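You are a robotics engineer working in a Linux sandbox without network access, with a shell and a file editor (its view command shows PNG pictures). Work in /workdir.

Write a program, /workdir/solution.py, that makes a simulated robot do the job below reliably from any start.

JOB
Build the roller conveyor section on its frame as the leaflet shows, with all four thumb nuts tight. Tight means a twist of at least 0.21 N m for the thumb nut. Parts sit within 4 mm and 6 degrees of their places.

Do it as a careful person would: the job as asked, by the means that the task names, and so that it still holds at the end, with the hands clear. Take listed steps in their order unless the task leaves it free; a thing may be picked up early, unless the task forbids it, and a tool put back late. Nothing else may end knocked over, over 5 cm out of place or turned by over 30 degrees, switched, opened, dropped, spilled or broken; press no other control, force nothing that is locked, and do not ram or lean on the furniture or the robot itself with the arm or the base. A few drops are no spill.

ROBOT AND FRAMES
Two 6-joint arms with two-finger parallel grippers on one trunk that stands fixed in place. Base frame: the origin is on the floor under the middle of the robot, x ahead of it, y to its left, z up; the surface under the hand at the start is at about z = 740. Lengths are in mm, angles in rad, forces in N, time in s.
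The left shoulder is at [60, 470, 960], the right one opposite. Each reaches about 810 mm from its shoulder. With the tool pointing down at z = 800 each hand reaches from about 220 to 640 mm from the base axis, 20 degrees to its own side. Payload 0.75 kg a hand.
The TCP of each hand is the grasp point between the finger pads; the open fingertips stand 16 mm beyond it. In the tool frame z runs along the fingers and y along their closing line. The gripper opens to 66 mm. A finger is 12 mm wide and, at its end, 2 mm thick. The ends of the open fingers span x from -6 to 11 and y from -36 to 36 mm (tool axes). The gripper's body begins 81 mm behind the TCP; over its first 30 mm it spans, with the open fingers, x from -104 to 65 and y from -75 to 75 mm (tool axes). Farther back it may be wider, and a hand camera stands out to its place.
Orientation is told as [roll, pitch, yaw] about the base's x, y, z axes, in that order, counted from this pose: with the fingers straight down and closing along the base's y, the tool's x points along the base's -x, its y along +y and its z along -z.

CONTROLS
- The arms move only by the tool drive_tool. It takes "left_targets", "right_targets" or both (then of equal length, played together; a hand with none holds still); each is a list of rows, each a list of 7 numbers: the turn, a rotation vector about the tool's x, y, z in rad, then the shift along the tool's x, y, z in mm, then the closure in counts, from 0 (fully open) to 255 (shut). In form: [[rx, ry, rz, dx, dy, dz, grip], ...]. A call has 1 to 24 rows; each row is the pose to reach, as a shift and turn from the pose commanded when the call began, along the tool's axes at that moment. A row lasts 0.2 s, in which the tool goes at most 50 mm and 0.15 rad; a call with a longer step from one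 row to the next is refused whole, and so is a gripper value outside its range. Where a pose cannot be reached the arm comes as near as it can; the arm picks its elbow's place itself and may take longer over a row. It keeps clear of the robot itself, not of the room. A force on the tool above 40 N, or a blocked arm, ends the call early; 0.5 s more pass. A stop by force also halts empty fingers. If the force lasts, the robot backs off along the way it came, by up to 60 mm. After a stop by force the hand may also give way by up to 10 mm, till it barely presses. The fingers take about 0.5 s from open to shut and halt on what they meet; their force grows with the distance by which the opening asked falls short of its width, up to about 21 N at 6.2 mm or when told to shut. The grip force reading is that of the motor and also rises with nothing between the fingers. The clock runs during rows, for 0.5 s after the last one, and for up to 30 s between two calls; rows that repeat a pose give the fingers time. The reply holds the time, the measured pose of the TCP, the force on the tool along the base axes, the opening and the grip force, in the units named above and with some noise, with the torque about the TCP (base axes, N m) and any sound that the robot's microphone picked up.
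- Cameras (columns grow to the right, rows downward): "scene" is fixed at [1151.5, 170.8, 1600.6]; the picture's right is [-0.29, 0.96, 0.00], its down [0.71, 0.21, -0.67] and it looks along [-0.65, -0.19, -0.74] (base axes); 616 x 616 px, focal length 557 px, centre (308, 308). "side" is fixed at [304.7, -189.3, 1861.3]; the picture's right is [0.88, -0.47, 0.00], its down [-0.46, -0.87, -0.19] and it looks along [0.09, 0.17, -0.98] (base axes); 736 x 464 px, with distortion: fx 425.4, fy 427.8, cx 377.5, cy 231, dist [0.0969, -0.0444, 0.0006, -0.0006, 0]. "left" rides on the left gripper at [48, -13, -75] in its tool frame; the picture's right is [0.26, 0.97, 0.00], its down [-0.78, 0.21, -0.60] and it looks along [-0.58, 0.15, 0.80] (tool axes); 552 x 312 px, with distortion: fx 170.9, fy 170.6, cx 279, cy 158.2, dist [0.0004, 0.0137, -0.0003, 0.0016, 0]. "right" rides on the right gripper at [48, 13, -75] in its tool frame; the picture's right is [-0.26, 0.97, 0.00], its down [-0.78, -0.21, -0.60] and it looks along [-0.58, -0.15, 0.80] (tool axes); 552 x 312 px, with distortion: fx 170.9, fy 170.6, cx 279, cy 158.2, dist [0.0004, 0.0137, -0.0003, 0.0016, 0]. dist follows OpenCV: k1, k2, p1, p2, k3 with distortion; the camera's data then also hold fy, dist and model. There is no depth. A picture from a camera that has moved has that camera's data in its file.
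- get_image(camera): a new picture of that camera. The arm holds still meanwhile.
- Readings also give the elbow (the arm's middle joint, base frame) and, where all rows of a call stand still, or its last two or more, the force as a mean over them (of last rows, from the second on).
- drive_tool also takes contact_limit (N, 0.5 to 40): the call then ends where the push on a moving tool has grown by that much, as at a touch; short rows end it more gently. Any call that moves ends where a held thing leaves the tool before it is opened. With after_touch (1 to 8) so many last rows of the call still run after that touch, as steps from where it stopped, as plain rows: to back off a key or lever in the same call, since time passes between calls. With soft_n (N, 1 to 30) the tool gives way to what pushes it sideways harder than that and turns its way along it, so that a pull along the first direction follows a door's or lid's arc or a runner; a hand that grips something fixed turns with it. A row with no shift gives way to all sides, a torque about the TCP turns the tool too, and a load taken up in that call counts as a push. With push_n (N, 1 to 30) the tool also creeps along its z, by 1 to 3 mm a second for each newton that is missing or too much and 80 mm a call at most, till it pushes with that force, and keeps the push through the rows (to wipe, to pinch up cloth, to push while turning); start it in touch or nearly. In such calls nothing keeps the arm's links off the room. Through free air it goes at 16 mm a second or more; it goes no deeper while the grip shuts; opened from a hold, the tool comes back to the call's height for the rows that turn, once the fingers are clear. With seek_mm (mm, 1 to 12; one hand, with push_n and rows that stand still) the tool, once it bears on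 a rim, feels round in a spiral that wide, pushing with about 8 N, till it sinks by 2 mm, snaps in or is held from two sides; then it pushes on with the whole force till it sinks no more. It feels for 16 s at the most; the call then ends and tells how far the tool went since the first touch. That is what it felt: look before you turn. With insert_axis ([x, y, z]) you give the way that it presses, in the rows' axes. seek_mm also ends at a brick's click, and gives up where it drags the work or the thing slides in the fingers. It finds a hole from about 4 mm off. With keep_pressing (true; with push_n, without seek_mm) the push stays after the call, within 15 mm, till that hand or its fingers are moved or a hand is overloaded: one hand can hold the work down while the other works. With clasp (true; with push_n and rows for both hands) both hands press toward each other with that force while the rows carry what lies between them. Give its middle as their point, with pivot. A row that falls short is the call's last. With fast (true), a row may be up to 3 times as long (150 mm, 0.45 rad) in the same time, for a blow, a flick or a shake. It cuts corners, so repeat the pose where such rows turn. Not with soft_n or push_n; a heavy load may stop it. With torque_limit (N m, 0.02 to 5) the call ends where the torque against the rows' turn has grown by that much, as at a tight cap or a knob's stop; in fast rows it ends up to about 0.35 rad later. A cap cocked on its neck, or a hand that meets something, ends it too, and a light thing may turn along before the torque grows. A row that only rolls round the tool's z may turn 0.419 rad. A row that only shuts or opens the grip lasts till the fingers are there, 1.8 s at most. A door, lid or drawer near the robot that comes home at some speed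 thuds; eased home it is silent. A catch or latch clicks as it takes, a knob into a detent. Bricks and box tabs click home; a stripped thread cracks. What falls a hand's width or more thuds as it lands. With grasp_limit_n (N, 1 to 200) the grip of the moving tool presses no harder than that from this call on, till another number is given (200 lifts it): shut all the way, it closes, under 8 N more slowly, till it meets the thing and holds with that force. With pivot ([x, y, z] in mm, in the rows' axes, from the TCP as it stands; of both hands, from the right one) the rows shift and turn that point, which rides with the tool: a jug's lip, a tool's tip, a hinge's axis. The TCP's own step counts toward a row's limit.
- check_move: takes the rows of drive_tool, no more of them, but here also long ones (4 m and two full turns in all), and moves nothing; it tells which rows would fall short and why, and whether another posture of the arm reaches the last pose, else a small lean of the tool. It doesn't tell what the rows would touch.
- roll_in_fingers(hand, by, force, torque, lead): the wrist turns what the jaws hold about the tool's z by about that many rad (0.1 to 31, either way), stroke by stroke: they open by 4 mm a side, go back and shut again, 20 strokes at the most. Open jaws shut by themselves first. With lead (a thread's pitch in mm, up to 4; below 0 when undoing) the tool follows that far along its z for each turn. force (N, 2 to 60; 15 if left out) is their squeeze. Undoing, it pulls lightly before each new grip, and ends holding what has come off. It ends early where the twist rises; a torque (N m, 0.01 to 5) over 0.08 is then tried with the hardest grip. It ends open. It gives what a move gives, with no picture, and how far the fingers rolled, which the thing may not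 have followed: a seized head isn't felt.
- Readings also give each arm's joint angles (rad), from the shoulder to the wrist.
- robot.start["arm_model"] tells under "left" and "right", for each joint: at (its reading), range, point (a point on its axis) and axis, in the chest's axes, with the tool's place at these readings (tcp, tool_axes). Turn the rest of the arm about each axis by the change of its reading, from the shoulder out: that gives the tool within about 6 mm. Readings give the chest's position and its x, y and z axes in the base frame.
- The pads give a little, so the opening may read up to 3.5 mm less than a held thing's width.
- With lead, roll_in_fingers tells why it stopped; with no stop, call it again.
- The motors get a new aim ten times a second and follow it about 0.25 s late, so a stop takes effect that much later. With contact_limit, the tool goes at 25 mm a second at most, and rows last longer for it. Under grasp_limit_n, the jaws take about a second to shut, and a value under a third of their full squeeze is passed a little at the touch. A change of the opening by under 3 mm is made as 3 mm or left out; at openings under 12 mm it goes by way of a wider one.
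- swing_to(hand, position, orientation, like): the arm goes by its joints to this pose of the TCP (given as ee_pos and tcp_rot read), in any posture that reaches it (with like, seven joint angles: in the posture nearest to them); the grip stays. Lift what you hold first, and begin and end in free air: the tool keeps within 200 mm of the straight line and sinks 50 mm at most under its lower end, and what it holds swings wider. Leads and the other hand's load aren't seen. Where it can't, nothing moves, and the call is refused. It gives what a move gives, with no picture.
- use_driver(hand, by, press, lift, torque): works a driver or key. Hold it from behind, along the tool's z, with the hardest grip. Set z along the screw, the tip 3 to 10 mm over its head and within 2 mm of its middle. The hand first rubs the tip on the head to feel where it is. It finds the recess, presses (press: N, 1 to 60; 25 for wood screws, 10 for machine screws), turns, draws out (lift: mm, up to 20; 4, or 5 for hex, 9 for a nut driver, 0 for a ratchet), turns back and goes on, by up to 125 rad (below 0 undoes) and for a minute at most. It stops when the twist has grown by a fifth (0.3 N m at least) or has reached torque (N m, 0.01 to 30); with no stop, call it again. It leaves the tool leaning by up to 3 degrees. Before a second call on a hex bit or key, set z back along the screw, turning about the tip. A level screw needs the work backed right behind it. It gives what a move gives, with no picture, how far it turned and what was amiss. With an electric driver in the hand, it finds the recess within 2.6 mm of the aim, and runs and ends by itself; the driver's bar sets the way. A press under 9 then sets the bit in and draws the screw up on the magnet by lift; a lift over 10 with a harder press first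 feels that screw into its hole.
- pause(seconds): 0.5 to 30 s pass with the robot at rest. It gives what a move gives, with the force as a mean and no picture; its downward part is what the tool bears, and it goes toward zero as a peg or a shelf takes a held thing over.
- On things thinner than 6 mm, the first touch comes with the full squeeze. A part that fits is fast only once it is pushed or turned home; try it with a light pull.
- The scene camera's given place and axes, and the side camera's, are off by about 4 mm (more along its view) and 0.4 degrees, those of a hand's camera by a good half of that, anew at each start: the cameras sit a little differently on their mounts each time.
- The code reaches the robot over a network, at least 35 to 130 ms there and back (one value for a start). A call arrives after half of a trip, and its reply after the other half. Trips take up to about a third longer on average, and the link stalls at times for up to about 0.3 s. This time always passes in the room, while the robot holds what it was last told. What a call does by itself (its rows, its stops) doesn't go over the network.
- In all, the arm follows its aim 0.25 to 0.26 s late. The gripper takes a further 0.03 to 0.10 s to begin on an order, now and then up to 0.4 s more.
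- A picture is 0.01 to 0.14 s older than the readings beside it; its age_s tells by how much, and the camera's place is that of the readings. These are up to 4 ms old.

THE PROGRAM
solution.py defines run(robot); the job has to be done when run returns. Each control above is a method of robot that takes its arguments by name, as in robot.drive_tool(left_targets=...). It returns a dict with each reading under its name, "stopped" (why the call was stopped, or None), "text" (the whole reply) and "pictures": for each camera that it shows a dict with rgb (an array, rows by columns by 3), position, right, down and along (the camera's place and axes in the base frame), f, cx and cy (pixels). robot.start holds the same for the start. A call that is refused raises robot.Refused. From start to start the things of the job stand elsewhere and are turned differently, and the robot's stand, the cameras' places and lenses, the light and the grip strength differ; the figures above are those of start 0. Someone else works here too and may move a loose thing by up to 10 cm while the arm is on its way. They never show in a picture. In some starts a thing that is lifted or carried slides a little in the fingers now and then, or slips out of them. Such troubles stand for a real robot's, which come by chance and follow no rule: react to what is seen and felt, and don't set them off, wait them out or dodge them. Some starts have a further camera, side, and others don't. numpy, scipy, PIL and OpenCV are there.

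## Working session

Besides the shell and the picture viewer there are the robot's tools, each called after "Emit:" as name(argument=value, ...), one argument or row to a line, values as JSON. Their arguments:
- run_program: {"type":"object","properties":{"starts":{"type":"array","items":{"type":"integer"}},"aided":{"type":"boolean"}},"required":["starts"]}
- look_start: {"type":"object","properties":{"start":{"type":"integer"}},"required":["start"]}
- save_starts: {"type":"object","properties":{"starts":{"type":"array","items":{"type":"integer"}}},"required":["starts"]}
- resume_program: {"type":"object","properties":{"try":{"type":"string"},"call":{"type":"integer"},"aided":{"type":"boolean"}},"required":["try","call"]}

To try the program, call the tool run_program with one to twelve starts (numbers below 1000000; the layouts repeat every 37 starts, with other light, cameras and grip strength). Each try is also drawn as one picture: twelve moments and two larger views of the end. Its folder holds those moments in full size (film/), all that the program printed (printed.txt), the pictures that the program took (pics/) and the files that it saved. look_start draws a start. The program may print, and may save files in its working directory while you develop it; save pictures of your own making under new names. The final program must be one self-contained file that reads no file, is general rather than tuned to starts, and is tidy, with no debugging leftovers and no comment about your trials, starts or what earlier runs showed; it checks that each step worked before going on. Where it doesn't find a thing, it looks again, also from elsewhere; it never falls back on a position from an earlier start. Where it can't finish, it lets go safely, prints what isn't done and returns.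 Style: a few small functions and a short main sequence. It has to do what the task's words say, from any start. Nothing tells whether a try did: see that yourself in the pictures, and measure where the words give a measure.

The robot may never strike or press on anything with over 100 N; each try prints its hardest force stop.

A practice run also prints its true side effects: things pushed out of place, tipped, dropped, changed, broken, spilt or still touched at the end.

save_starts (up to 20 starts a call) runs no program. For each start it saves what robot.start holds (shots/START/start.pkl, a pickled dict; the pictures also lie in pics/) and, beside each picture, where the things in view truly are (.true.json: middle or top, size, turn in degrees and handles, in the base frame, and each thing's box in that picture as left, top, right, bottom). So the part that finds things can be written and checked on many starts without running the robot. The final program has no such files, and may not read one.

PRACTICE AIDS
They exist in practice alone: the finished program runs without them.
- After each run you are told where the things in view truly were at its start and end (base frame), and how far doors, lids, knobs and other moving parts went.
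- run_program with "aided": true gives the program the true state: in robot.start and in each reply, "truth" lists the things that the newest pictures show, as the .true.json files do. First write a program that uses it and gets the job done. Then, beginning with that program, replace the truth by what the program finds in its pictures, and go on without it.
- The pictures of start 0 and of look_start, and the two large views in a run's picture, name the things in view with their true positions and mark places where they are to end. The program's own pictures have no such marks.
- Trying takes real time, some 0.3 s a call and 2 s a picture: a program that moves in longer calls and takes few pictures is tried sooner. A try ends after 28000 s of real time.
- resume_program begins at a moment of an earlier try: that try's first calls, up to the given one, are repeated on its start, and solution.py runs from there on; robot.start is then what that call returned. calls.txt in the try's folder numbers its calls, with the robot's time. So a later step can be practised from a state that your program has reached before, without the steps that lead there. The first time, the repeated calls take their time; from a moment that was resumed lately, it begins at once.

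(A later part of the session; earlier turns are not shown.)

```bash
cd /workdir; ls; cat build.sh; wc -l src/*; cat src/a_geom.py src/b_arm.py
```

```text
__pycache__
build.sh
cal1.pkl
cal1.py
cal2.py
cal3.pkl
cal3.py
cal4.py
cal5.pkl
cal5.py
conv.py
crop.py
dev.py
dt.py
dt2.pkl
dt2.py
dt3.py
exp1.py
exp2.py
explore.py
ff.py
fing.py
fr.py
grav.py
hooks.py
kin.py
lay.py
mont.py
ortho.py
pics
runs
sheet.py
shots
solution.py
src
start0
t.py
tab.py
trk.py
v
#!/bin/bash
cd /workdir; cat src/[a-y]_*.py > conv.py
   81 src/a_geom.py
  222 src/b_arm.py
  115 src/c_view.py
  327 src/d_things.py
   77 src/e_find.py
   51 src/f_calib.py
  136 src/g_cell.py
   60 src/h_plan.py
   94 src/i_handle.py
   49 src/j_shift.py
   47 src/k_fit.py
 1259 total
"""Builds the roller conveyor section that the leaflet shows."""
import itertools

import cv2
import numpy as np
from scipy.spatial.transform import Rotation

TABLE = 740.0
DOWN = np.diag([-1.0, 1.0, -1.0, 1.0])      # fingers straight down, closing along y


class Trouble(Exception):
    """A step did not go as planned."""


# ---------------------------------------------------------------- poses

def at(x=0.0, y=0.0, z=0.0):
    pose = np.eye(4)
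    pose[:3, 3] = x, y, z
    return pose


def turn(axis, angle):
    i, j = (axis + 1) % 3, (axis + 2) % 3
    pose = np.eye(4)
    pose[i, i] = pose[j, j] = np.cos(angle)
    pose[j, i] = np.sin(angle)
    pose[i, j] = -pose[j, i]
    return pose


def flat(x, y, yaw, z=TABLE):
    return at(x, y, z) @ turn(2, yaw)


def yaw_of(pose):
    return np.arctan2(pose[1, 0], pose[0, 0])


def inverse(pose):
    result = np.eye(4)
    result[:3, :3] = pose[:3, :3].T
    result[:3, 3] = -pose[:3, :3].T @ pose[:3, 3]
    return result


def apply(pose, points):
    return np.asarray(points) @ pose[:3, :3].T + pose[:3, 3]


def from_step(step):
    """The pose of a step, given as a rotation vector and a shift."""
    pose = at(*step[3:])
    pose[:3, :3] = cv2.Rodrigues(np.array(step[:3], float))[0]
    return pose


def step_between(first, second):
    pose = inverse(first) @ second
    return np.r_[Rotation.from_matrix(pose[:3, :3]).as_rotvec(), pose[:3, 3]]


def twists_in(pose, twists):
    """Small motions given in the base frame, as steps of that pose."""
    rotation, origin = pose[:3, :3], pose[:3, 3]
    return np.c_[twists[:, :3] @ rotation, (twists[:, 3:] + np.cross(twists[:, :3], origin)) @ rotation]


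def twists_of(pose):
    """The six small motions about and along the axes of a pose, in the base frame."""
    return twists_in(inverse(pose), np.eye(6))


def wrapped(angle, period=2 * np.pi):
    return (angle + period / 2) % period - period / 2


def grid(*axes):
    return np.array(list(itertools.product(*axes)), float)


# ---------------------------------------------------------------- arms

LINKS = [(0, 0, 0), (0, 0, 0), (59.55, 0, 300), (0, 0, 300), (0, 0, 0), (0, 0, 0)]
JOINT_AXES = [2, 1, 1, 2, 1, 2]
HAND_LENGTH = 199.7
JOINT_LOW = np.array([-2.9, -1.7, 0.42, -2.9, 0.2, -3.0])
JOINT_HIGH = np.array([2.9, 1.205, 3.0, 2.9, 2.15, 3.0])
JOINT_STRIDE = np.array([0.07, 0.07, 0.07, 0.11, 0.11, 0.13])
# Spread of an arm's unknown errors: joint zeros, sag, camera mount, shoulder mount.
ERROR_SPREAD = np.repeat([0.02, 0.05, 0.01, 0.004, 2.5, 0.005, 5.0], 3)
SAGGING = [1, 2, 4]
OPEN = 66.0
TRAVEL = 915.0


class Arm:
    """One arm. Poses are true ones: its calibrated errors and joint friction are allowed for."""

    def __init__(self, robot, name):
        self.robot, self.name = robot, name
        self.side = 1 if name == 'left' else -1
        self.shoulder = at(60, 470 * self.side, 960)
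        self.signs = np.array([-self.side, 1, 1, -self.side, 1, -self.side])
        self.errors = np.zeros(len(ERROR_SPREAD))
        self.way = np.ones(6)
        self.extra_lag = np.zeros((2, 6))
        self.opening = OPEN
        self.held = self.grip = None      # the part in the hand, and its pose in the tool's axes
        self.parked = False
        self.read(robot.start)
        self.commanded = self.chain(self.joints)[-1]
        self.mount = inverse(self.commanded) @ camera_pose(robot.start['pictures'][name])

    def chain(self, joints):
        """Ideal poses of the six joints and of the tool."""
        poses = [self.shoulder]
        for link, axis, angle in zip(LINKS, JOINT_AXES, joints * self.signs):
            poses.append(poses[-1] @ at(*link) @ turn(axis, angle))
        return poses[1:] + [poses[-1] @ at(z=HAND_LENGTH)]

    def joint_twists(self, chain):
        return np.array([sign * np.r_[pose[:3, axis], np.cross(pose[:3, 3], pose[:3, axis])]
                         for pose, axis, sign in zip(chain, JOINT_AXES, self.signs)])

    @staticmethod
    def load(joints):
        """Rough share of the arm's weight that the three pitching joints bear."""
        _, lift, elbow, roll, wrist, _ = joints
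        sine, cosine = np.sin(lift + elbow), np.cos(lift + elbow)
        hand = sine * np.cos(wrist) + cosine * np.cos(roll) * np.sin(wrist)
        forearm = 0.975 * sine + 0.175 * hand
        return np.array([0.131 * np.cos(lift) + 0.66 * np.sin(lift) + 0.4 * forearm, forearm,
                         cosine * np.sin(wrist) + sine * np.cos(roll) * np.cos(wrist)])

    def bend(self, joints):
        offsets = self.errors[:6].copy()
        offsets[SAGGING] += self.errors[6:9] * self.load(joints)
        return offsets

    def base(self):
        return self.shoulder @ from_step(self.errors[15:]) @ inverse(self.shoulder)

    @property
    def pose(self):
        return self.base() @ self.chain(self.joints + self.bend(self.joints))[-1]

    def eye(self, tool):
        return tool @ self.mount @ from_step(self.errors[9:15])

    def camera(self, joints):
        """The camera's pose at these readings, and how it moves with each of the arm's errors."""
        chain = [self.base() @ pose for pose in self.chain(joints + self.bend(joints))]
        camera, turns = self.eye(chain[-1]), self.joint_twists(chain)
        return camera, np.vstack([turns, turns[SAGGING] * self.load(joints)[:, None],
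                                  twists_of(camera), twists_of(self.shoulder)])

    def solve(self, pose):
        """Joint readings that put the tool at a pose; None if it is out of reach."""
        local = inverse(self.base() @ self.shoulder) @ pose
        x, y, z = local[:3, 3] - HAND_LENGTH * local[:3, 2]
        upper, lower, crook = np.hypot(59.55, 300), 300, np.arctan2(59.55, 300)
        cosine = (x * x + y * y + z * z - upper ** 2 - lower ** 2) / (2 * upper * lower)
        if abs(cosine) > 1:
            return None
        swing, fold = np.arctan2(y, x), np.arccos(cosine)
        lift = np.arctan2(np.hypot(x, y), z) - np.arctan2(lower * np.sin(fold), upper + lower * cosine)
        wrist = (turn(2, swing) @ turn(1, lift + fold)).T @ local
        joints = self.signs * [swing, lift - crook, fold + crook, np.arctan2(wrist[1, 2], wrist[0, 2]),
                               np.arccos(np.clip(wrist[2, 2], -1, 1)), np.arctan2(wrist[2, 1], -wrist[2, 0])]
        joints = joints - self.bend(joints - self.errors[:6])
        return joints if (joints > JOINT_LOW).all() and (joints < JOINT_HIGH).all() else None

    def read(self, reply):
        """Takes in a reply. The tool's position is read more finely than the joints, so both count."""
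        joints = np.delete(np.array(reply[self.name + '_joint angles'], float), 2)
        chain = self.chain(joints)
        told = at(*reply[self.name + '_ee_pos'])
        told[:3, :3] = Rotation.from_euler('xyz', reply[self.name + '_tcp_rot']).as_matrix()
        weight = np.repeat([0.5, 0.01], 3)
        slope = twists_in(chain[-1], self.joint_twists(chain)) * weight
        miss = step_between(chain[-1], told @ DOWN) * weight
        self.joints = joints + np.linalg.solve(slope @ slope.T + np.eye(6), slope @ miss)
        self.width = reply[self.name + '_gripper_width']

    def lag(self, joints):
        """How far each joint comes to rest from its aim when it has last moved in self.way."""
        shoulder = self.load(joints)[0]
        rising = [-3.4, -4.5 + 10 * shoulder, -3.5, -4.2, -4.8, -5.3]
        falling = [3.4, 13 + 40 * shoulder, 14, 3.8, 4.6, 5.3]
        return np.where(self.way > 0, *(np.array([rising, falling]) / 1000 + self.extra_lag))

    def aims(self, path):
        """The poses to command so that the joints follow a path."""
        aims, last = [], self.joints
        for joints in path:
            moves = abs(joints - last) > 5e-4
            self.way = np.where(moves, np.sign(joints - last), self.way)
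            last = np.where(moves, joints, last)
            aims.append(self.chain(joints - self.lag(joints))[-1])
        return aims

    def rows(self, aims):
        closure = float(np.clip(255 * (1 - self.opening / OPEN), 0, 255))
        rows = [[*map(float, step_between(self.commanded, aim)), closure] for aim in aims]
        self.commanded = aims[-1]
        return rows

    def play(self, aims, **options):
        """Commands the poses, in rows short enough to be taken."""
        steps = []
        for first, second in zip([self.commanded] + aims, aims):
            step = step_between(first, second)
            count = int(max(np.linalg.norm(step[:3]) / 0.14, np.linalg.norm(step[3:]) / 48)) + 1
            steps += [first @ from_step(step * (k + 1) / count) for k in range(count)]
        for first in range(0, len(steps), 24):
            rows = self.rows(steps[first:first + 24])
            reply = self.robot.drive_tool(**{self.name + '_targets': rows}, **options)
            self.read(reply)
            if reply['stopped']:
                self.lose_aim()
                raise Trouble(f"the {self.name} arm was stopped: {reply['stopped']}")

    def lose_aim(self):
        self.commanded = self.chain(self.joints)[-1]

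    def eased(self, path):
        """A joint path with points put in wherever a joint would have to hurry."""
        points = []
        for first, second in zip([self.joints] + path, path):
            count = int(max(abs(second - first) / JOINT_STRIDE)) + 1
            points += [first + (second - first) * (k + 1) / count for k in range(count)]
        return points

    def follow(self, path, learn=True):
        """Moves along a joint path; in free air the miss at its end tells the friction."""
        aims = self.aims(self.eased(path))
        self.play(aims + aims[-1:])
        if learn:
            miss = np.clip(self.joints - path[-1], -0.01, 0.01)
            self.extra_lag[(self.way < 0).astype(int), range(6)] += 0.35 * miss
            self.extra_lag = np.clip(self.extra_lag, -0.02, 0.02)

    def reach(self, pose):
        joints = self.solve(pose)
        if joints is None:
            raise Trouble(f'the {self.name} arm cannot reach {pose[:3, 3].round()}')
        return joints

    def line(self, pose, stride=20.0):
        """The joint path that takes the wrist straight to where it belongs for a pose."""
        wrist, end = self.pose @ at(z=-HAND_LENGTH), self.reach(pose)
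        step = step_between(wrist, pose @ at(z=-HAND_LENGTH))
        count = int(max(np.linalg.norm(step[3:]), 250 * np.linalg.norm(step[:3])) / stride) + 1
        path = [self.solve(wrist @ from_step(step * k / count) @ at(z=HAND_LENGTH)) for k in range(1, count)]
        return [joints for joints in path if joints is not None] + [end]

    def move(self, pose, stride=20.0, learn=True):
        self.follow(self.line(pose, stride), learn)

    def settle(self, pose, within=0.6):
        """Corrects until the tool is at the pose; a turn counts by what it does 100 mm away, height by a third."""
        for _ in range(8):
            tilt, miss = step_between(self.pose, pose)[:3], (pose - self.pose)[:3, 3] * [1, 1, 1 / 3]
            if max(100 * np.linalg.norm(tilt), np.linalg.norm(miss)) < within:
                break
            self.follow([self.reach(pose)])

    def set_fingers(self, opening):
        self.opening = opening
        self.play([self.commanded] * 3)

    def raised(self, pose, height):
        """The pose at another height, drawn towards the shoulder as far as is needed to reach it with ease."""
        pose = at(z=height - pose[2, 3]) @ pose
        inward = np.r_[(self.shoulder - pose)[:2, 3], 0]
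        for share in np.arange(0, 0.5, 0.005):
            joints = self.solve(at(*share * inward) @ pose)
            if joints is not None and joints[2] > 0.7:
                return at(*share * inward) @ pose
        return pose

    def rise(self):
        if self.pose[2, 3] < TRAVEL - 15:
            self.move(self.raised(self.pose, TRAVEL))

    def travel(self, pose):
        """Goes to a pose by way of the height at which nothing stands."""
        self.rise()
        over = self.raised(pose, max(TRAVEL, pose[2, 3]))
        self.follow(self.line(over) if self.held else [self.reach(over)])
        if pose[2, 3] < TRAVEL:
            self.move(pose)
        self.parked = False

    def park(self):
        """Swings the hand out of the way, which also fixes the commanded pose anew."""
        aim = at(300, 480 * self.side, 1030) @ DOWN
        self.read(self.robot.swing_to(hand=self.name, position=aim[:3, 3].tolist(), orientation=[0, 0, 0],
                                      like=[0, -0.37, 0, 2.07, 0, 1.45, 0]))
        self.commanded, self.parked = aim, True
```

```bash
cd /workdir; cat src/c_view.py src/d_things.py
```

```text
# ---------------------------------------------------------------- pictures and edge fitting

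def camera_pose(picture):
    left, _, right = np.linalg.svd(np.array([picture['right'], picture['down'], picture['along']]).T)
    pose = at(*picture['position'])
    pose[:3, :3] = left @ right
    return pose


def sample(image, pixels):
    pixels = pixels.astype(np.float32)
    return cv2.remap(image, pixels[..., 0], pixels[..., 1], cv2.INTER_LINEAR, borderMode=cv2.BORDER_REPLICATE)


class View:
    """A picture with its camera; `usable` leaves out the border and the hand's own fingers."""

    def __init__(self, picture, pose):
        self.pose = pose
        self.rgb = picture['rgb'].astype(np.float32)
        self.light = 255 * (self.rgb / 255) ** 1.8
        self.focal = np.array([picture['f'], picture.get('fy', picture['f'])])
        self.centre = np.array([picture['cx'], picture['cy']]) - 0.5
        self.lens = picture.get('dist', np.zeros(5))
        self.usable = np.pad(np.ones(np.subtract(self.rgb.shape[:2], 8), np.float32), 4)

    def pixels(self, points):
        """Where points, given in the camera's axes, show in the picture."""
        k1, k2, p1, p2, k3 = self.lens
        depth = np.maximum(points[..., 2], 1e-3)
        x, y = points[..., 0] / depth, points[..., 1] / depth
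        r2 = np.minimum(x * x + y * y, 5)
        gain = 1 + r2 * (k1 + r2 * (k2 + r2 * k3))
        return np.stack([x * gain + 2 * p1 * x * y + p2 * (r2 + 2 * x * x),
                         y * gain + p1 * (r2 + 2 * y * y) + 2 * p2 * x * y], -1) * self.focal + self.centre

    def project(self, points):
        return self.pixels(apply(inverse(self.pose), points))

    def sees(self, pixels):
        return sample(self.usable, pixels.reshape(1, -1, 2) if pixels.ndim < 3 else pixels).reshape(pixels.shape[:-1]) > 0.99

    def outline(self, pose, edges):
        """Pixels and normals of the edge points of a thing at a pose in the camera's axes, and which are in view."""
        points = apply(pose, edges[:, :3])
        pixels = self.pixels(points)
        along = self.pixels(points + 0.5 * edges[:, 3:] @ pose[:3, :3].T) - pixels
        length = np.linalg.norm(along, axis=1) + 1e-9
        seen = self.sees(pixels) & (length * points[:, 2] > 0.12 * self.focal[0])
        return pixels, along[:, ::-1] * [-1, 1] / length[:, None], seen

    def nearest_edges(self, pixels, normals, reach):
        """Offset along each normal to the likeliest edge, and that edge's contrast."""
        offsets = np.arange(-reach - 1, reach + 1.01, 0.5)
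        line = pixels[:, None] + offsets[None, :, None] * normals[:, None]
        along = (normals[:, ::-1] * [1, -1])[:, None]
        profile = sum(sample(self.light, line + k * along) for k in (-0.8, 0, 0.8)) / 3
        slope = np.linalg.norm(profile[:, 2:] - profile[:, :-2], axis=2)
        inner, offsets = slope[:, 1:-1], offsets[2:-2]
        peaks = (inner >= slope[:, :-2]) & (inner > slope[:, 2:]) & (inner > 0.35 * slope.max(1, keepdims=True))
        score = np.minimum(inner, 40) * peaks * np.exp(-0.5 * (offsets / (0.6 * reach)) ** 2)
        best = score.argmax(1)
        before, peak, after = (slope[range(len(best)), best + k] for k in range(3))
        shift = 0.25 * (before - after) / np.minimum(before - 2 * peak + after, -1e-6)
        return offsets[best] + shift, peak * (score.max(1) > 0)

    def coloured(self, colour):
        return colour(*np.moveaxis(self.rgb, 2, 0)).astype(np.float32)

    def best_match(self, poses, edges, blur, marks=()):
        """Of many poses in the camera's axes, the one at which a thing's edges and coloured marks suit the picture."""
        image = cv2.GaussianBlur(self.light, (0, 0), 0.7 * blur)
        gx, gy = cv2.Sobel(image, -1, 1, 0) / 8, cv2.Sobel(image, -1, 0, 1) / 8
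        field = np.dstack([(gx * gx - gy * gy).sum(2), (2 * gx * gy).sum(2)])
        field *= (self.usable / ((gx * gx + gy * gy).sum(2) + 150))[..., None]
        field, scores = cv2.GaussianBlur(field, (0, 0), blur), []
        edges = edges[::len(edges) // 150 + 1]
        marks = [(spots, cv2.GaussianBlur(self.coloured(colour), (0, 0), 1) * self.usable) for spots, colour in marks if len(spots)]
        for batch in np.array_split(poses, len(poses) // 2000 + 1):
            turns = batch[:, :3, :3].transpose(0, 2, 1)
            points = edges[:, :3] @ turns + batch[:, None, :3, 3]
            pixels = self.pixels(points)
            dx, dy = np.moveaxis(self.pixels(points + edges[:, 3:] @ turns) - pixels, -1, 0)
            doubled = np.stack([dy * dy - dx * dx, -2 * dx * dy], -1) / (dx * dx + dy * dy + 1e-9)[..., None]
            scores.append((sample(field, pixels) * doubled).sum(2).mean(1) + 0.5 * sum(
                sample(chart, self.pixels(spots @ turns + batch[:, None, :3, 3])).mean(1) for spots, chart in marks))
        return poses[np.concatenate(scores).argmax()]

    def fit(self, pose, edges_at, spread, reaches=(5, 4, 3, 2.5, 2, 2)):
        """Fits a thing's pose in the camera's axes to the edges in the picture.

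        edges_at(pose) gives the thing's unhidden edge points, spread how far each of its six motions may
        go. Returns the pose, its information matrix, and the share and number of edge points that match.
        """
        start, prior = pose, np.diag(np.array(spread, float) ** -2)
        nudges = [from_step(step) for step in np.diag(np.repeat([1e-4, 1e-2], 3))]
        for reach in reaches:
            edges = edges_at(pose)
            pixels, normals, seen = self.outline(pose, edges) if len(edges) else ([], [], [])
            if sum(seen) < 10:
                return start, prior, 0.0, 0
            points, pixels, normals = edges[seen, :3], pixels[seen], normals[seen]
            offsets, contrast = self.nearest_edges(pixels, normals, reach)
            slopes = np.array([((self.pixels(apply(pose @ nudge, points)) - pixels) * normals).sum(1)
                               for nudge in nudges]).T / np.repeat([1e-4, 1e-2], 3)
            trust, step, gone = 4 * np.clip(contrast / 25, 0, 1) * (contrast > 7), np.zeros(6), step_between(start, pose)
            for _ in range(6):
                weights = trust / (1 + ((offsets - slopes @ step) * 5 / reach) ** 2) ** 2
                information = slopes.T @ (weights[:, None] * slopes) + prior
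                step = np.linalg.solve(information, slopes.T @ (weights * offsets) - prior @ gone)
            pose = pose @ from_step(step)
        matches = (abs(offsets - slopes @ step) < 0.8) & (contrast > 7)
        return pose, information, matches.mean(), int(matches.sum())


# ---------------------------------------------------------------- the things and their shapes

# The frame's own axes: x across it and away from the robot, y towards slot 1, z up from the table.
RAIL_TOP, RAIL_END, RAIL_INSIDE, RAIL_OUTSIDE = 46.0, 170.0, 72.0, 105.0
SLOTS = 135.0 - 50 * np.arange(6)
STUD_X, STUD_Y, STUD_TOP = 89.0, 110.0, 74.0
CHANNEL = -152.0
CROSS_MEMBERS = [(138, 166), (-4, 24), (-166, -138)]


def segment(start, end, count):
    """Edge points along a line, each with the edge's direction."""
    start, span = np.array(start, float), np.subtract(end, start, dtype=float)
    shares = (np.arange(count)[:, None] + 0.5) / count
    return np.c_[start + shares * span, np.tile(span / np.linalg.norm(span), (count, 1))]


def circle(centre, axis, radius, count):
    angles = np.arange(count) * 2 * np.pi / count
    u, v = np.eye(3)[(axis + 1) % 3], np.eye(3)[(axis + 2) % 3]
    cosine, sine = np.cos(angles)[:, None], np.sin(angles)[:, None]
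    return np.c_[centre + radius * (cosine * u + sine * v), cosine * v - sine * u]


def flanks(start, end, radius, eye, count):
    """The two lines that bound a cylinder as seen from the eye."""
    line = segment(start, end, count)
    axis, to_eye = line[0, 3:], eye - np.array(start)
    to_eye = to_eye - axis * (to_eye @ axis)
    distance = max(np.linalg.norm(to_eye), radius + 1)
    lean, to_eye = radius / distance, to_eye / distance
    return np.vstack([line + np.r_[radius * (lean * to_eye + k * np.sqrt(1 - lean ** 2) * np.cross(axis, to_eye)), 0, 0, 0]
                      for k in (-1, 1)])


def box(xs, ys, zs):
    return np.sort(np.array([xs, ys, zs], float)).T


class Thing:
    """A rigid thing: its pose, the boxes that fill it, and the edges that it shows."""
    boxes = np.zeros((0, 2, 3))

    def __init__(self, pose):
        self.pose = pose

    @property
    def place(self):
        return self.pose[:3, 3]

    def hides(self, points, eye, inset=0.15):
        """Which points, in the thing's own axes, it hides from the eye."""
        sight = (eye - points)[:, None] + 1e-9
        first = (self.boxes[:, 0] + inset - points[:, None]) / sight
        second = (self.boxes[:, 1] - inset - points[:, None]) / sight
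        enter, leave = np.minimum(first, second).max(2), np.maximum(first, second).min(2)
        return ((enter < leave) & (leave > 0) & (enter < 1)).any(1)

    def distance(self, points):
        """How far points in the base frame are from the thing."""
        local = apply(inverse(self.pose), points)[:, None]
        beyond = np.maximum(self.boxes[:, 0] - local, local - self.boxes[:, 1])
        return (np.linalg.norm(np.maximum(beyond, 0), axis=2) + np.minimum(beyond.max(2), 0)).min(1)

    def edges_in(self, view, others):
        """The function that gives the edges left in sight when the thing has a pose in the camera's axes."""
        def edges_at(pose):
            edges = self.edges(inverse(pose)[:3, 3])
            for other in others:
                if other is not self and len(edges):
                    to_other = inverse(other.pose) @ view.pose
                    edges = edges[~other.hides(apply(to_other @ pose, edges[:, :3]), to_other[:3, 3], -1)]
            return edges
        return edges_at


def frame_shape():
    edges, boxes = [], []
    top, wall, under = RAIL_TOP, 84.2, 32.7
    lands = np.r_[RAIL_END, np.c_[SLOTS + 6.4, SLOTS - 6.4].ravel(), -RAIL_END]
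    for s in (-1, 1):
        inside, outside = s * RAIL_INSIDE, s * RAIL_OUTSIDE
        edges += [segment([outside, -RAIL_END, z], [outside, RAIL_END, z], n) for z, n in ((top, 60), (under, 40))]
        edges += [segment([inside, a, 2], [inside, b, 2], 11) for a, b in ((-130, -10), (30, 130))]
        edges += [segment([inside + s, y, top], [s * wall - s, y, top], 3) for y in lands[1:-1]]
        edges += [segment([s * wall, y - 4, top], [s * wall, y + 4, top], 2) for y in SLOTS]
        for a, b in zip(lands[::2], lands[1::2]):
            edges.append(segment([inside, a - 2, top], [inside, max(b, -136) + 2, top], 7 if b > CHANNEL else 2))
            boxes.append(box([inside, s * wall + s], [a, b], [2, top]))
        boxes += [box([inside, s * wall], [-RAIL_END, RAIL_END], [2, 34]),
                  box([s * wall, outside], [-RAIL_END, RAIL_END], [under, top])]
        for k in (-1, 1):
            y = k * RAIL_END
            edges += [segment([inside + s, y, top], [outside - s, y, top], 10),
                      segment([inside, y, 6], [inside, y, top - 2], 8),
                      segment([outside, y, under + 1], [outside, y, top - 1], 3)]
            boxes += [box([s * 63, inside], [CHANNEL + k * 5.8, CHANNEL + k * 8.8], [5, top]),
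                      box(s * STUD_X + np.array([-2.8, 2.8]), k * STUD_Y + np.array([-2.8, 2.8]), [top, STUD_TOP])]
    for a, b in CROSS_MEMBERS:
        edges += [segment([-62, y, 4.9], [62, y, 4.9], 24) for y in (a, b)]
        boxes.append(box([-RAIL_INSIDE, RAIL_INSIDE], [a, b], [2, 4.9]))
    return np.vstack(edges), np.array(boxes)


class Frame(Thing):
    straight_edges, boxes = frame_shape()

    def edges(self, eye):
        studs = [flanks([x, y, RAIL_TOP + 3], [x, y, STUD_TOP - 3], 3.9, eye, 8)
                 for x, y in grid([-STUD_X, STUD_X], [-STUD_Y, STUD_Y])]
        edges = np.vstack([self.straight_edges] + studs)
        return edges[~self.hides(edges[:, :3], eye)]

    @staticmethod
    def marks():
        rails = grid([-95, 95], np.linspace(-160, 160, 17), [RAIL_TOP])
        members = grid(np.linspace(-40, 40, 5), np.mean(CROSS_MEMBERS, 1), [5])
        windows = grid([-30, 0, 30], [-100, -70, -40, 55, 80, 105], [0])
        return [(rails, is_steel), (members, is_steel), (windows, is_table)]


class Fixture(Thing):
    """Something that the hands only have to keep away from."""

    def __init__(self, boxes):
        super().__init__(np.eye(4))
        self.boxes = np.array(boxes)


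def box_edges(size, gap):
    """The twelve edges of a box, left off within `gap` of its corners."""
    edges = []
    for axis, (a, b) in itertools.product(range(3), grid([-0.5, 0.5], [-0.5, 0.5])):
        if size[axis] > 2 * gap:
            middle = np.roll([0, a, b], axis) * size
            span = np.eye(3)[axis] * (size[axis] / 2 - gap)
            edges.append(segment(middle - span, middle + span, int(np.sqrt(size[axis]) * 2)))
    return np.vstack(edges)


def contrast(first, second):
    return (first - second) / (first + second + 20)


def is_table(r, g, b):
    return contrast(b, r) > 0.25


def is_steel(r, g, b):
    return (abs(contrast(r, b)) < 0.2) & (abs(contrast(r, g)) < 0.1) & (g > 70)


def is_pin(r, g, b):
    return (abs(contrast(r, b)) < 0.25) & (r > 60)


def is_brass(r, g, b):
    return (contrast(r, b) > 0.1) & (r > 85)


class Part(Thing):
    """A part to be fitted. It has its origin in its middle, and the fingers close along its y axis."""
    size = None
    rest = None           # height of its middle where it lies ready
    leeway = 0.8          # doubt about its place, in mm, that a good sighting may leave
    pinch = None          # height at which the pads take it, above its middle
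    offsets = [(0, 0)]    # how far along it and further up they may take it instead
    steepest = 35         # how far the hand may lean along it, in degrees
    entry = None          # how far above its seat it first meets the frame
    spins = [np.eye(4), turn(2, np.pi)]       # turns that leave it looking the same

    def __init__(self, pose):
        super().__init__(pose)
        self.boxes = np.array([[-self.size / 2, self.size / 2]])
        self.seat = None      # its pose in the frame's axes once it lies there
        self.quality = self.doubt = 0.0

    def spine(self):
        reach = (self.size[0] - self.size[1]) / 2
        return apply(self.pose, grid(np.linspace(-reach, reach, 1 + int(reach / 5)), [0], [0]))

    @classmethod
    def footprint(cls, x, y):
        """Weights for a map of its colour, seen from above: plus on the part, minus beside it and past its ends."""
        (length, width), x, y = cls.size[:2] / 2, abs(x), abs(y)
        inside = (x < length - 3) & (y < cls.core)
        beside = (x < length) & (abs(y - width - 10) < 4)
        beyond = (abs(x - length - 7) < 4) & (y < cls.core)
        return inside / inside.sum() - 0.5 * beside / beside.sum() - 0.25 * beyond / beyond.sum()


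class Roller(Part):
    size = np.array([138.0, 30, 30])
    rest, heights, core = 21.0, [21], 9
    pinch, offsets, entry = -2, [(0, 0), (-12, 0), (-12, 3), (-24, 3)], 21
    spins = [spin @ turn(0, roll) for spin in Part.spins for roll in np.radians(np.arange(-30, 31, 3))]

    def edges(self, eye):
        edges = [] if self.mirrors else [flanks([-62, 0, 0], [62, 0, 0], 15, eye, 20)]
        for s in (-1, 1):
            rim = circle([s * 66.5, 0, 0], 0, 15, 48)
            pin = np.vstack([flanks([s * 72, 0, 0], [s * 80, 0, 0], 3.1, eye, 5), circle([s * 81, 0, 0], 0, 3.1, 8)])
            if s * eye[0] < 69:
                share = (s * 69 - pin[:, :1]) / (eye[0] - pin[:, :1])
                pin = pin[np.linalg.norm(pin[:, 1:3] + share * (eye[1:] - pin[:, 1:3]), axis=1) > 16]
            edges += [rim[rim[:, 1:3] @ eye[1:] > 9 * np.linalg.norm(eye[1:])], pin]
        return np.vstack(edges)

    def marks(self, eye):
        facing = np.r_[0, eye[1:]] / np.linalg.norm(eye[1:])
        pins = grid([x for x in (-79, -77, -75, 75, 77, 79) if np.sign(x) * eye[0] > 69 - 0.4 * eye @ facing], [0], [0])
        body = [(segment([-55, 0, 0], [55, 0, 0], 23)[:, :3] + 15 * facing, self.colour)]
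        return body + [(pins.reshape(-1, 3) + 3 * facing, is_pin)] * (self.seat is None)

    def distance(self, points):
        local = apply(inverse(self.pose), points)
        beyond = np.c_[abs(local[:, 0]) - 69, np.hypot(local[:, 1], local[:, 2]) - 15]
        return np.linalg.norm(np.maximum(beyond, 0), axis=1) + np.minimum(beyond.max(1), 0)


class SteelRoller(Roller):
    name, count, mirrors = 'steel roller', 4, True
    colour = staticmethod(is_steel)


class BrakeRoller(Roller):
    name, count, mirrors = 'brake roller', 2, False

    @staticmethod
    def colour(r, g, b):
        return (contrast(r, g) > 0.3) & (contrast(g, b) < 0.2)


class EndStop(Part):
    name, count = 'end stop', 1
    size = np.array([141.0, 6, 88])
    rest, heights, core, leeway = 49.0, [35, 60, 86], 2.5, 2.0
    pinch, steepest, entry = 30, 25, 41
    outline = np.vstack([box_edges(size, 8)] + [segment([x, -2, 44], [x, 2, 44], 3) for x in (-70.5, 70.5)])

    @staticmethod
    def colour(r, g, b):
        return (contrast(r, g) > 0.1) & (contrast(r, b) > 0.3) & (g > 1.25 * b)

    def edges(self, eye):
        edges = self.outline[self.outline[:, 2] > -30]
        return edges[~self.hides(edges[:, :3], eye)]

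    def marks(self, eye):
        return [(grid(np.linspace(-60, 60, 9), [3 * np.sign(eye[1])], [5, 20, 35]), self.colour)]


class Bar(Part):
    name, count = 'guide bar', 2
    size = np.array([300.0, 30, 16])
    rest, heights, core = 8.0, [3, 14], 11
    pinch, offsets, steepest, entry = 4, [(0, 0), (-12, 0), (-24, 0), (-36, 0)], 40, 28
    outline = np.vstack([box_edges(size, 2)] + [circle([x, 0, 8], 2, 5, 16) for x in (-STUD_Y, STUD_Y)])

    @staticmethod
    def colour(r, g, b):
        return (contrast(g, b) > 0.12) & (contrast(r, g) < 0.18) & (g > 60)

    def edges(self, eye):
        return self.outline[~self.hides(self.outline[:, :3], eye)]

    def marks(self, eye):
        return [(grid(np.linspace(-140, 140, 15), [-9, 9], [8]), self.colour)]


class Nut(Part):
    name, count = 'thumb nut', 4
    size = np.array([30.0, 30, 17])
    rest, heights = 8.5, [16]
    pinch, steepest, entry = 3.5, 50, 12
    spins = [turn(2, yaw) for yaw in np.arange(24) * np.pi / 12]

    @staticmethod
    def colour(r, g, b):
        return (abs(contrast(r, b)) < 0.25) & (g < 125)

    @classmethod
    def footprint(cls, x, y):
        inside, around = abs(np.hypot(x, y) - 11) < 2, abs(np.hypot(x, y) - 22) < 3
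        return inside / inside.sum() - 0.75 * around / around.sum()

    def edges(self, eye):
        return np.vstack([circle([0, 0, 7.5], 2, 7, 32), circle([0, 0, 7.5], 2, 4, 16), circle([0, 0, 7], 2, 14.4, 24)])

    def marks(self, eye):
        return [(circle([0, 0, 8], 2, 10.5, 12)[:, :3], self.colour), (circle([0, 0, 7.5], 2, 5.5, 12)[:, :3], is_brass)]

    def distance(self, points):
        local = apply(inverse(self.pose), points)
        beyond = np.c_[abs(local[:, 2]) - 8.5, np.hypot(local[:, 0], local[:, 1]) - 15]
        return np.linalg.norm(np.maximum(beyond, 0), axis=1) + np.minimum(beyond.max(1), 0)


KINDS = [SteelRoller, BrakeRoller, EndStop, Bar, Nut]

# A finger's cross-sections: z, least and greatest x, and its inner and outer face beyond half the opening.
FINGER = np.array([[-70, -32, 20.5, 6, 26], [-64, -30, 22, 6, 25], [-56, -27, 27.5, 5.5, 25], [-48, -24, 28.5, 5, 25],
                   [-38, -20, 21.5, 4, 22.5], [-20, -13, 15.5, 2.8, 16.5], [0, -6, 12, 1.5, 8], [16, -1.3, 8, 0.2, 2]])


def finger_section(z, opening):
    low, high, inner, outer = (np.interp(z, FINGER[:, 0], column) for column in FINGER.T[1:])
    return grid([low, high], [opening / 2 + inner, opening / 2 + outer], [z])


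def hand_points(opening, side):
    """Points on the outside of a hand, in the tool's axes."""
    finger = np.vstack([finger_section(z, opening) for z in (16, 12, 8, 4, 0, -4, -8, -13, -19, -26, -35, -45, -55, -65)])
    finger = np.vstack([finger, (finger[1::4] + finger[3::4]) / 2])
    body = [grid([-33, 22], np.linspace(-75, 75, 11), [-70, -110]), grid([37, 60], np.array([-25, 0]) * side, [-63, -88]),
            grid([-104, -80, -56], [-35, 0, 35], [-81]), grid([-104, 50], [-45, 0, 45], [-130, -170])]
    return np.vstack([finger, finger * [1, -1, 1]] + body)


def mask_fingers(view, tool, opening):
    levels, mask = FINGER[:, 0], np.zeros(view.usable.shape, np.uint8)
    for upper, lower, s in ((a, b, s) for a, b in zip(levels, levels[1:]) for s in (-1, 1)):
        corners = np.vstack([finger_section(z, opening) for z in (upper, lower)]) * [1, s, 1]
        cv2.fillConvexPoly(mask, cv2.convexHull(view.project(apply(tool, corners)).clip(-9999, 9999).astype(np.int32)), 1)
    view.usable *= cv2.dilate(mask, np.ones((9, 9))) == 0
```

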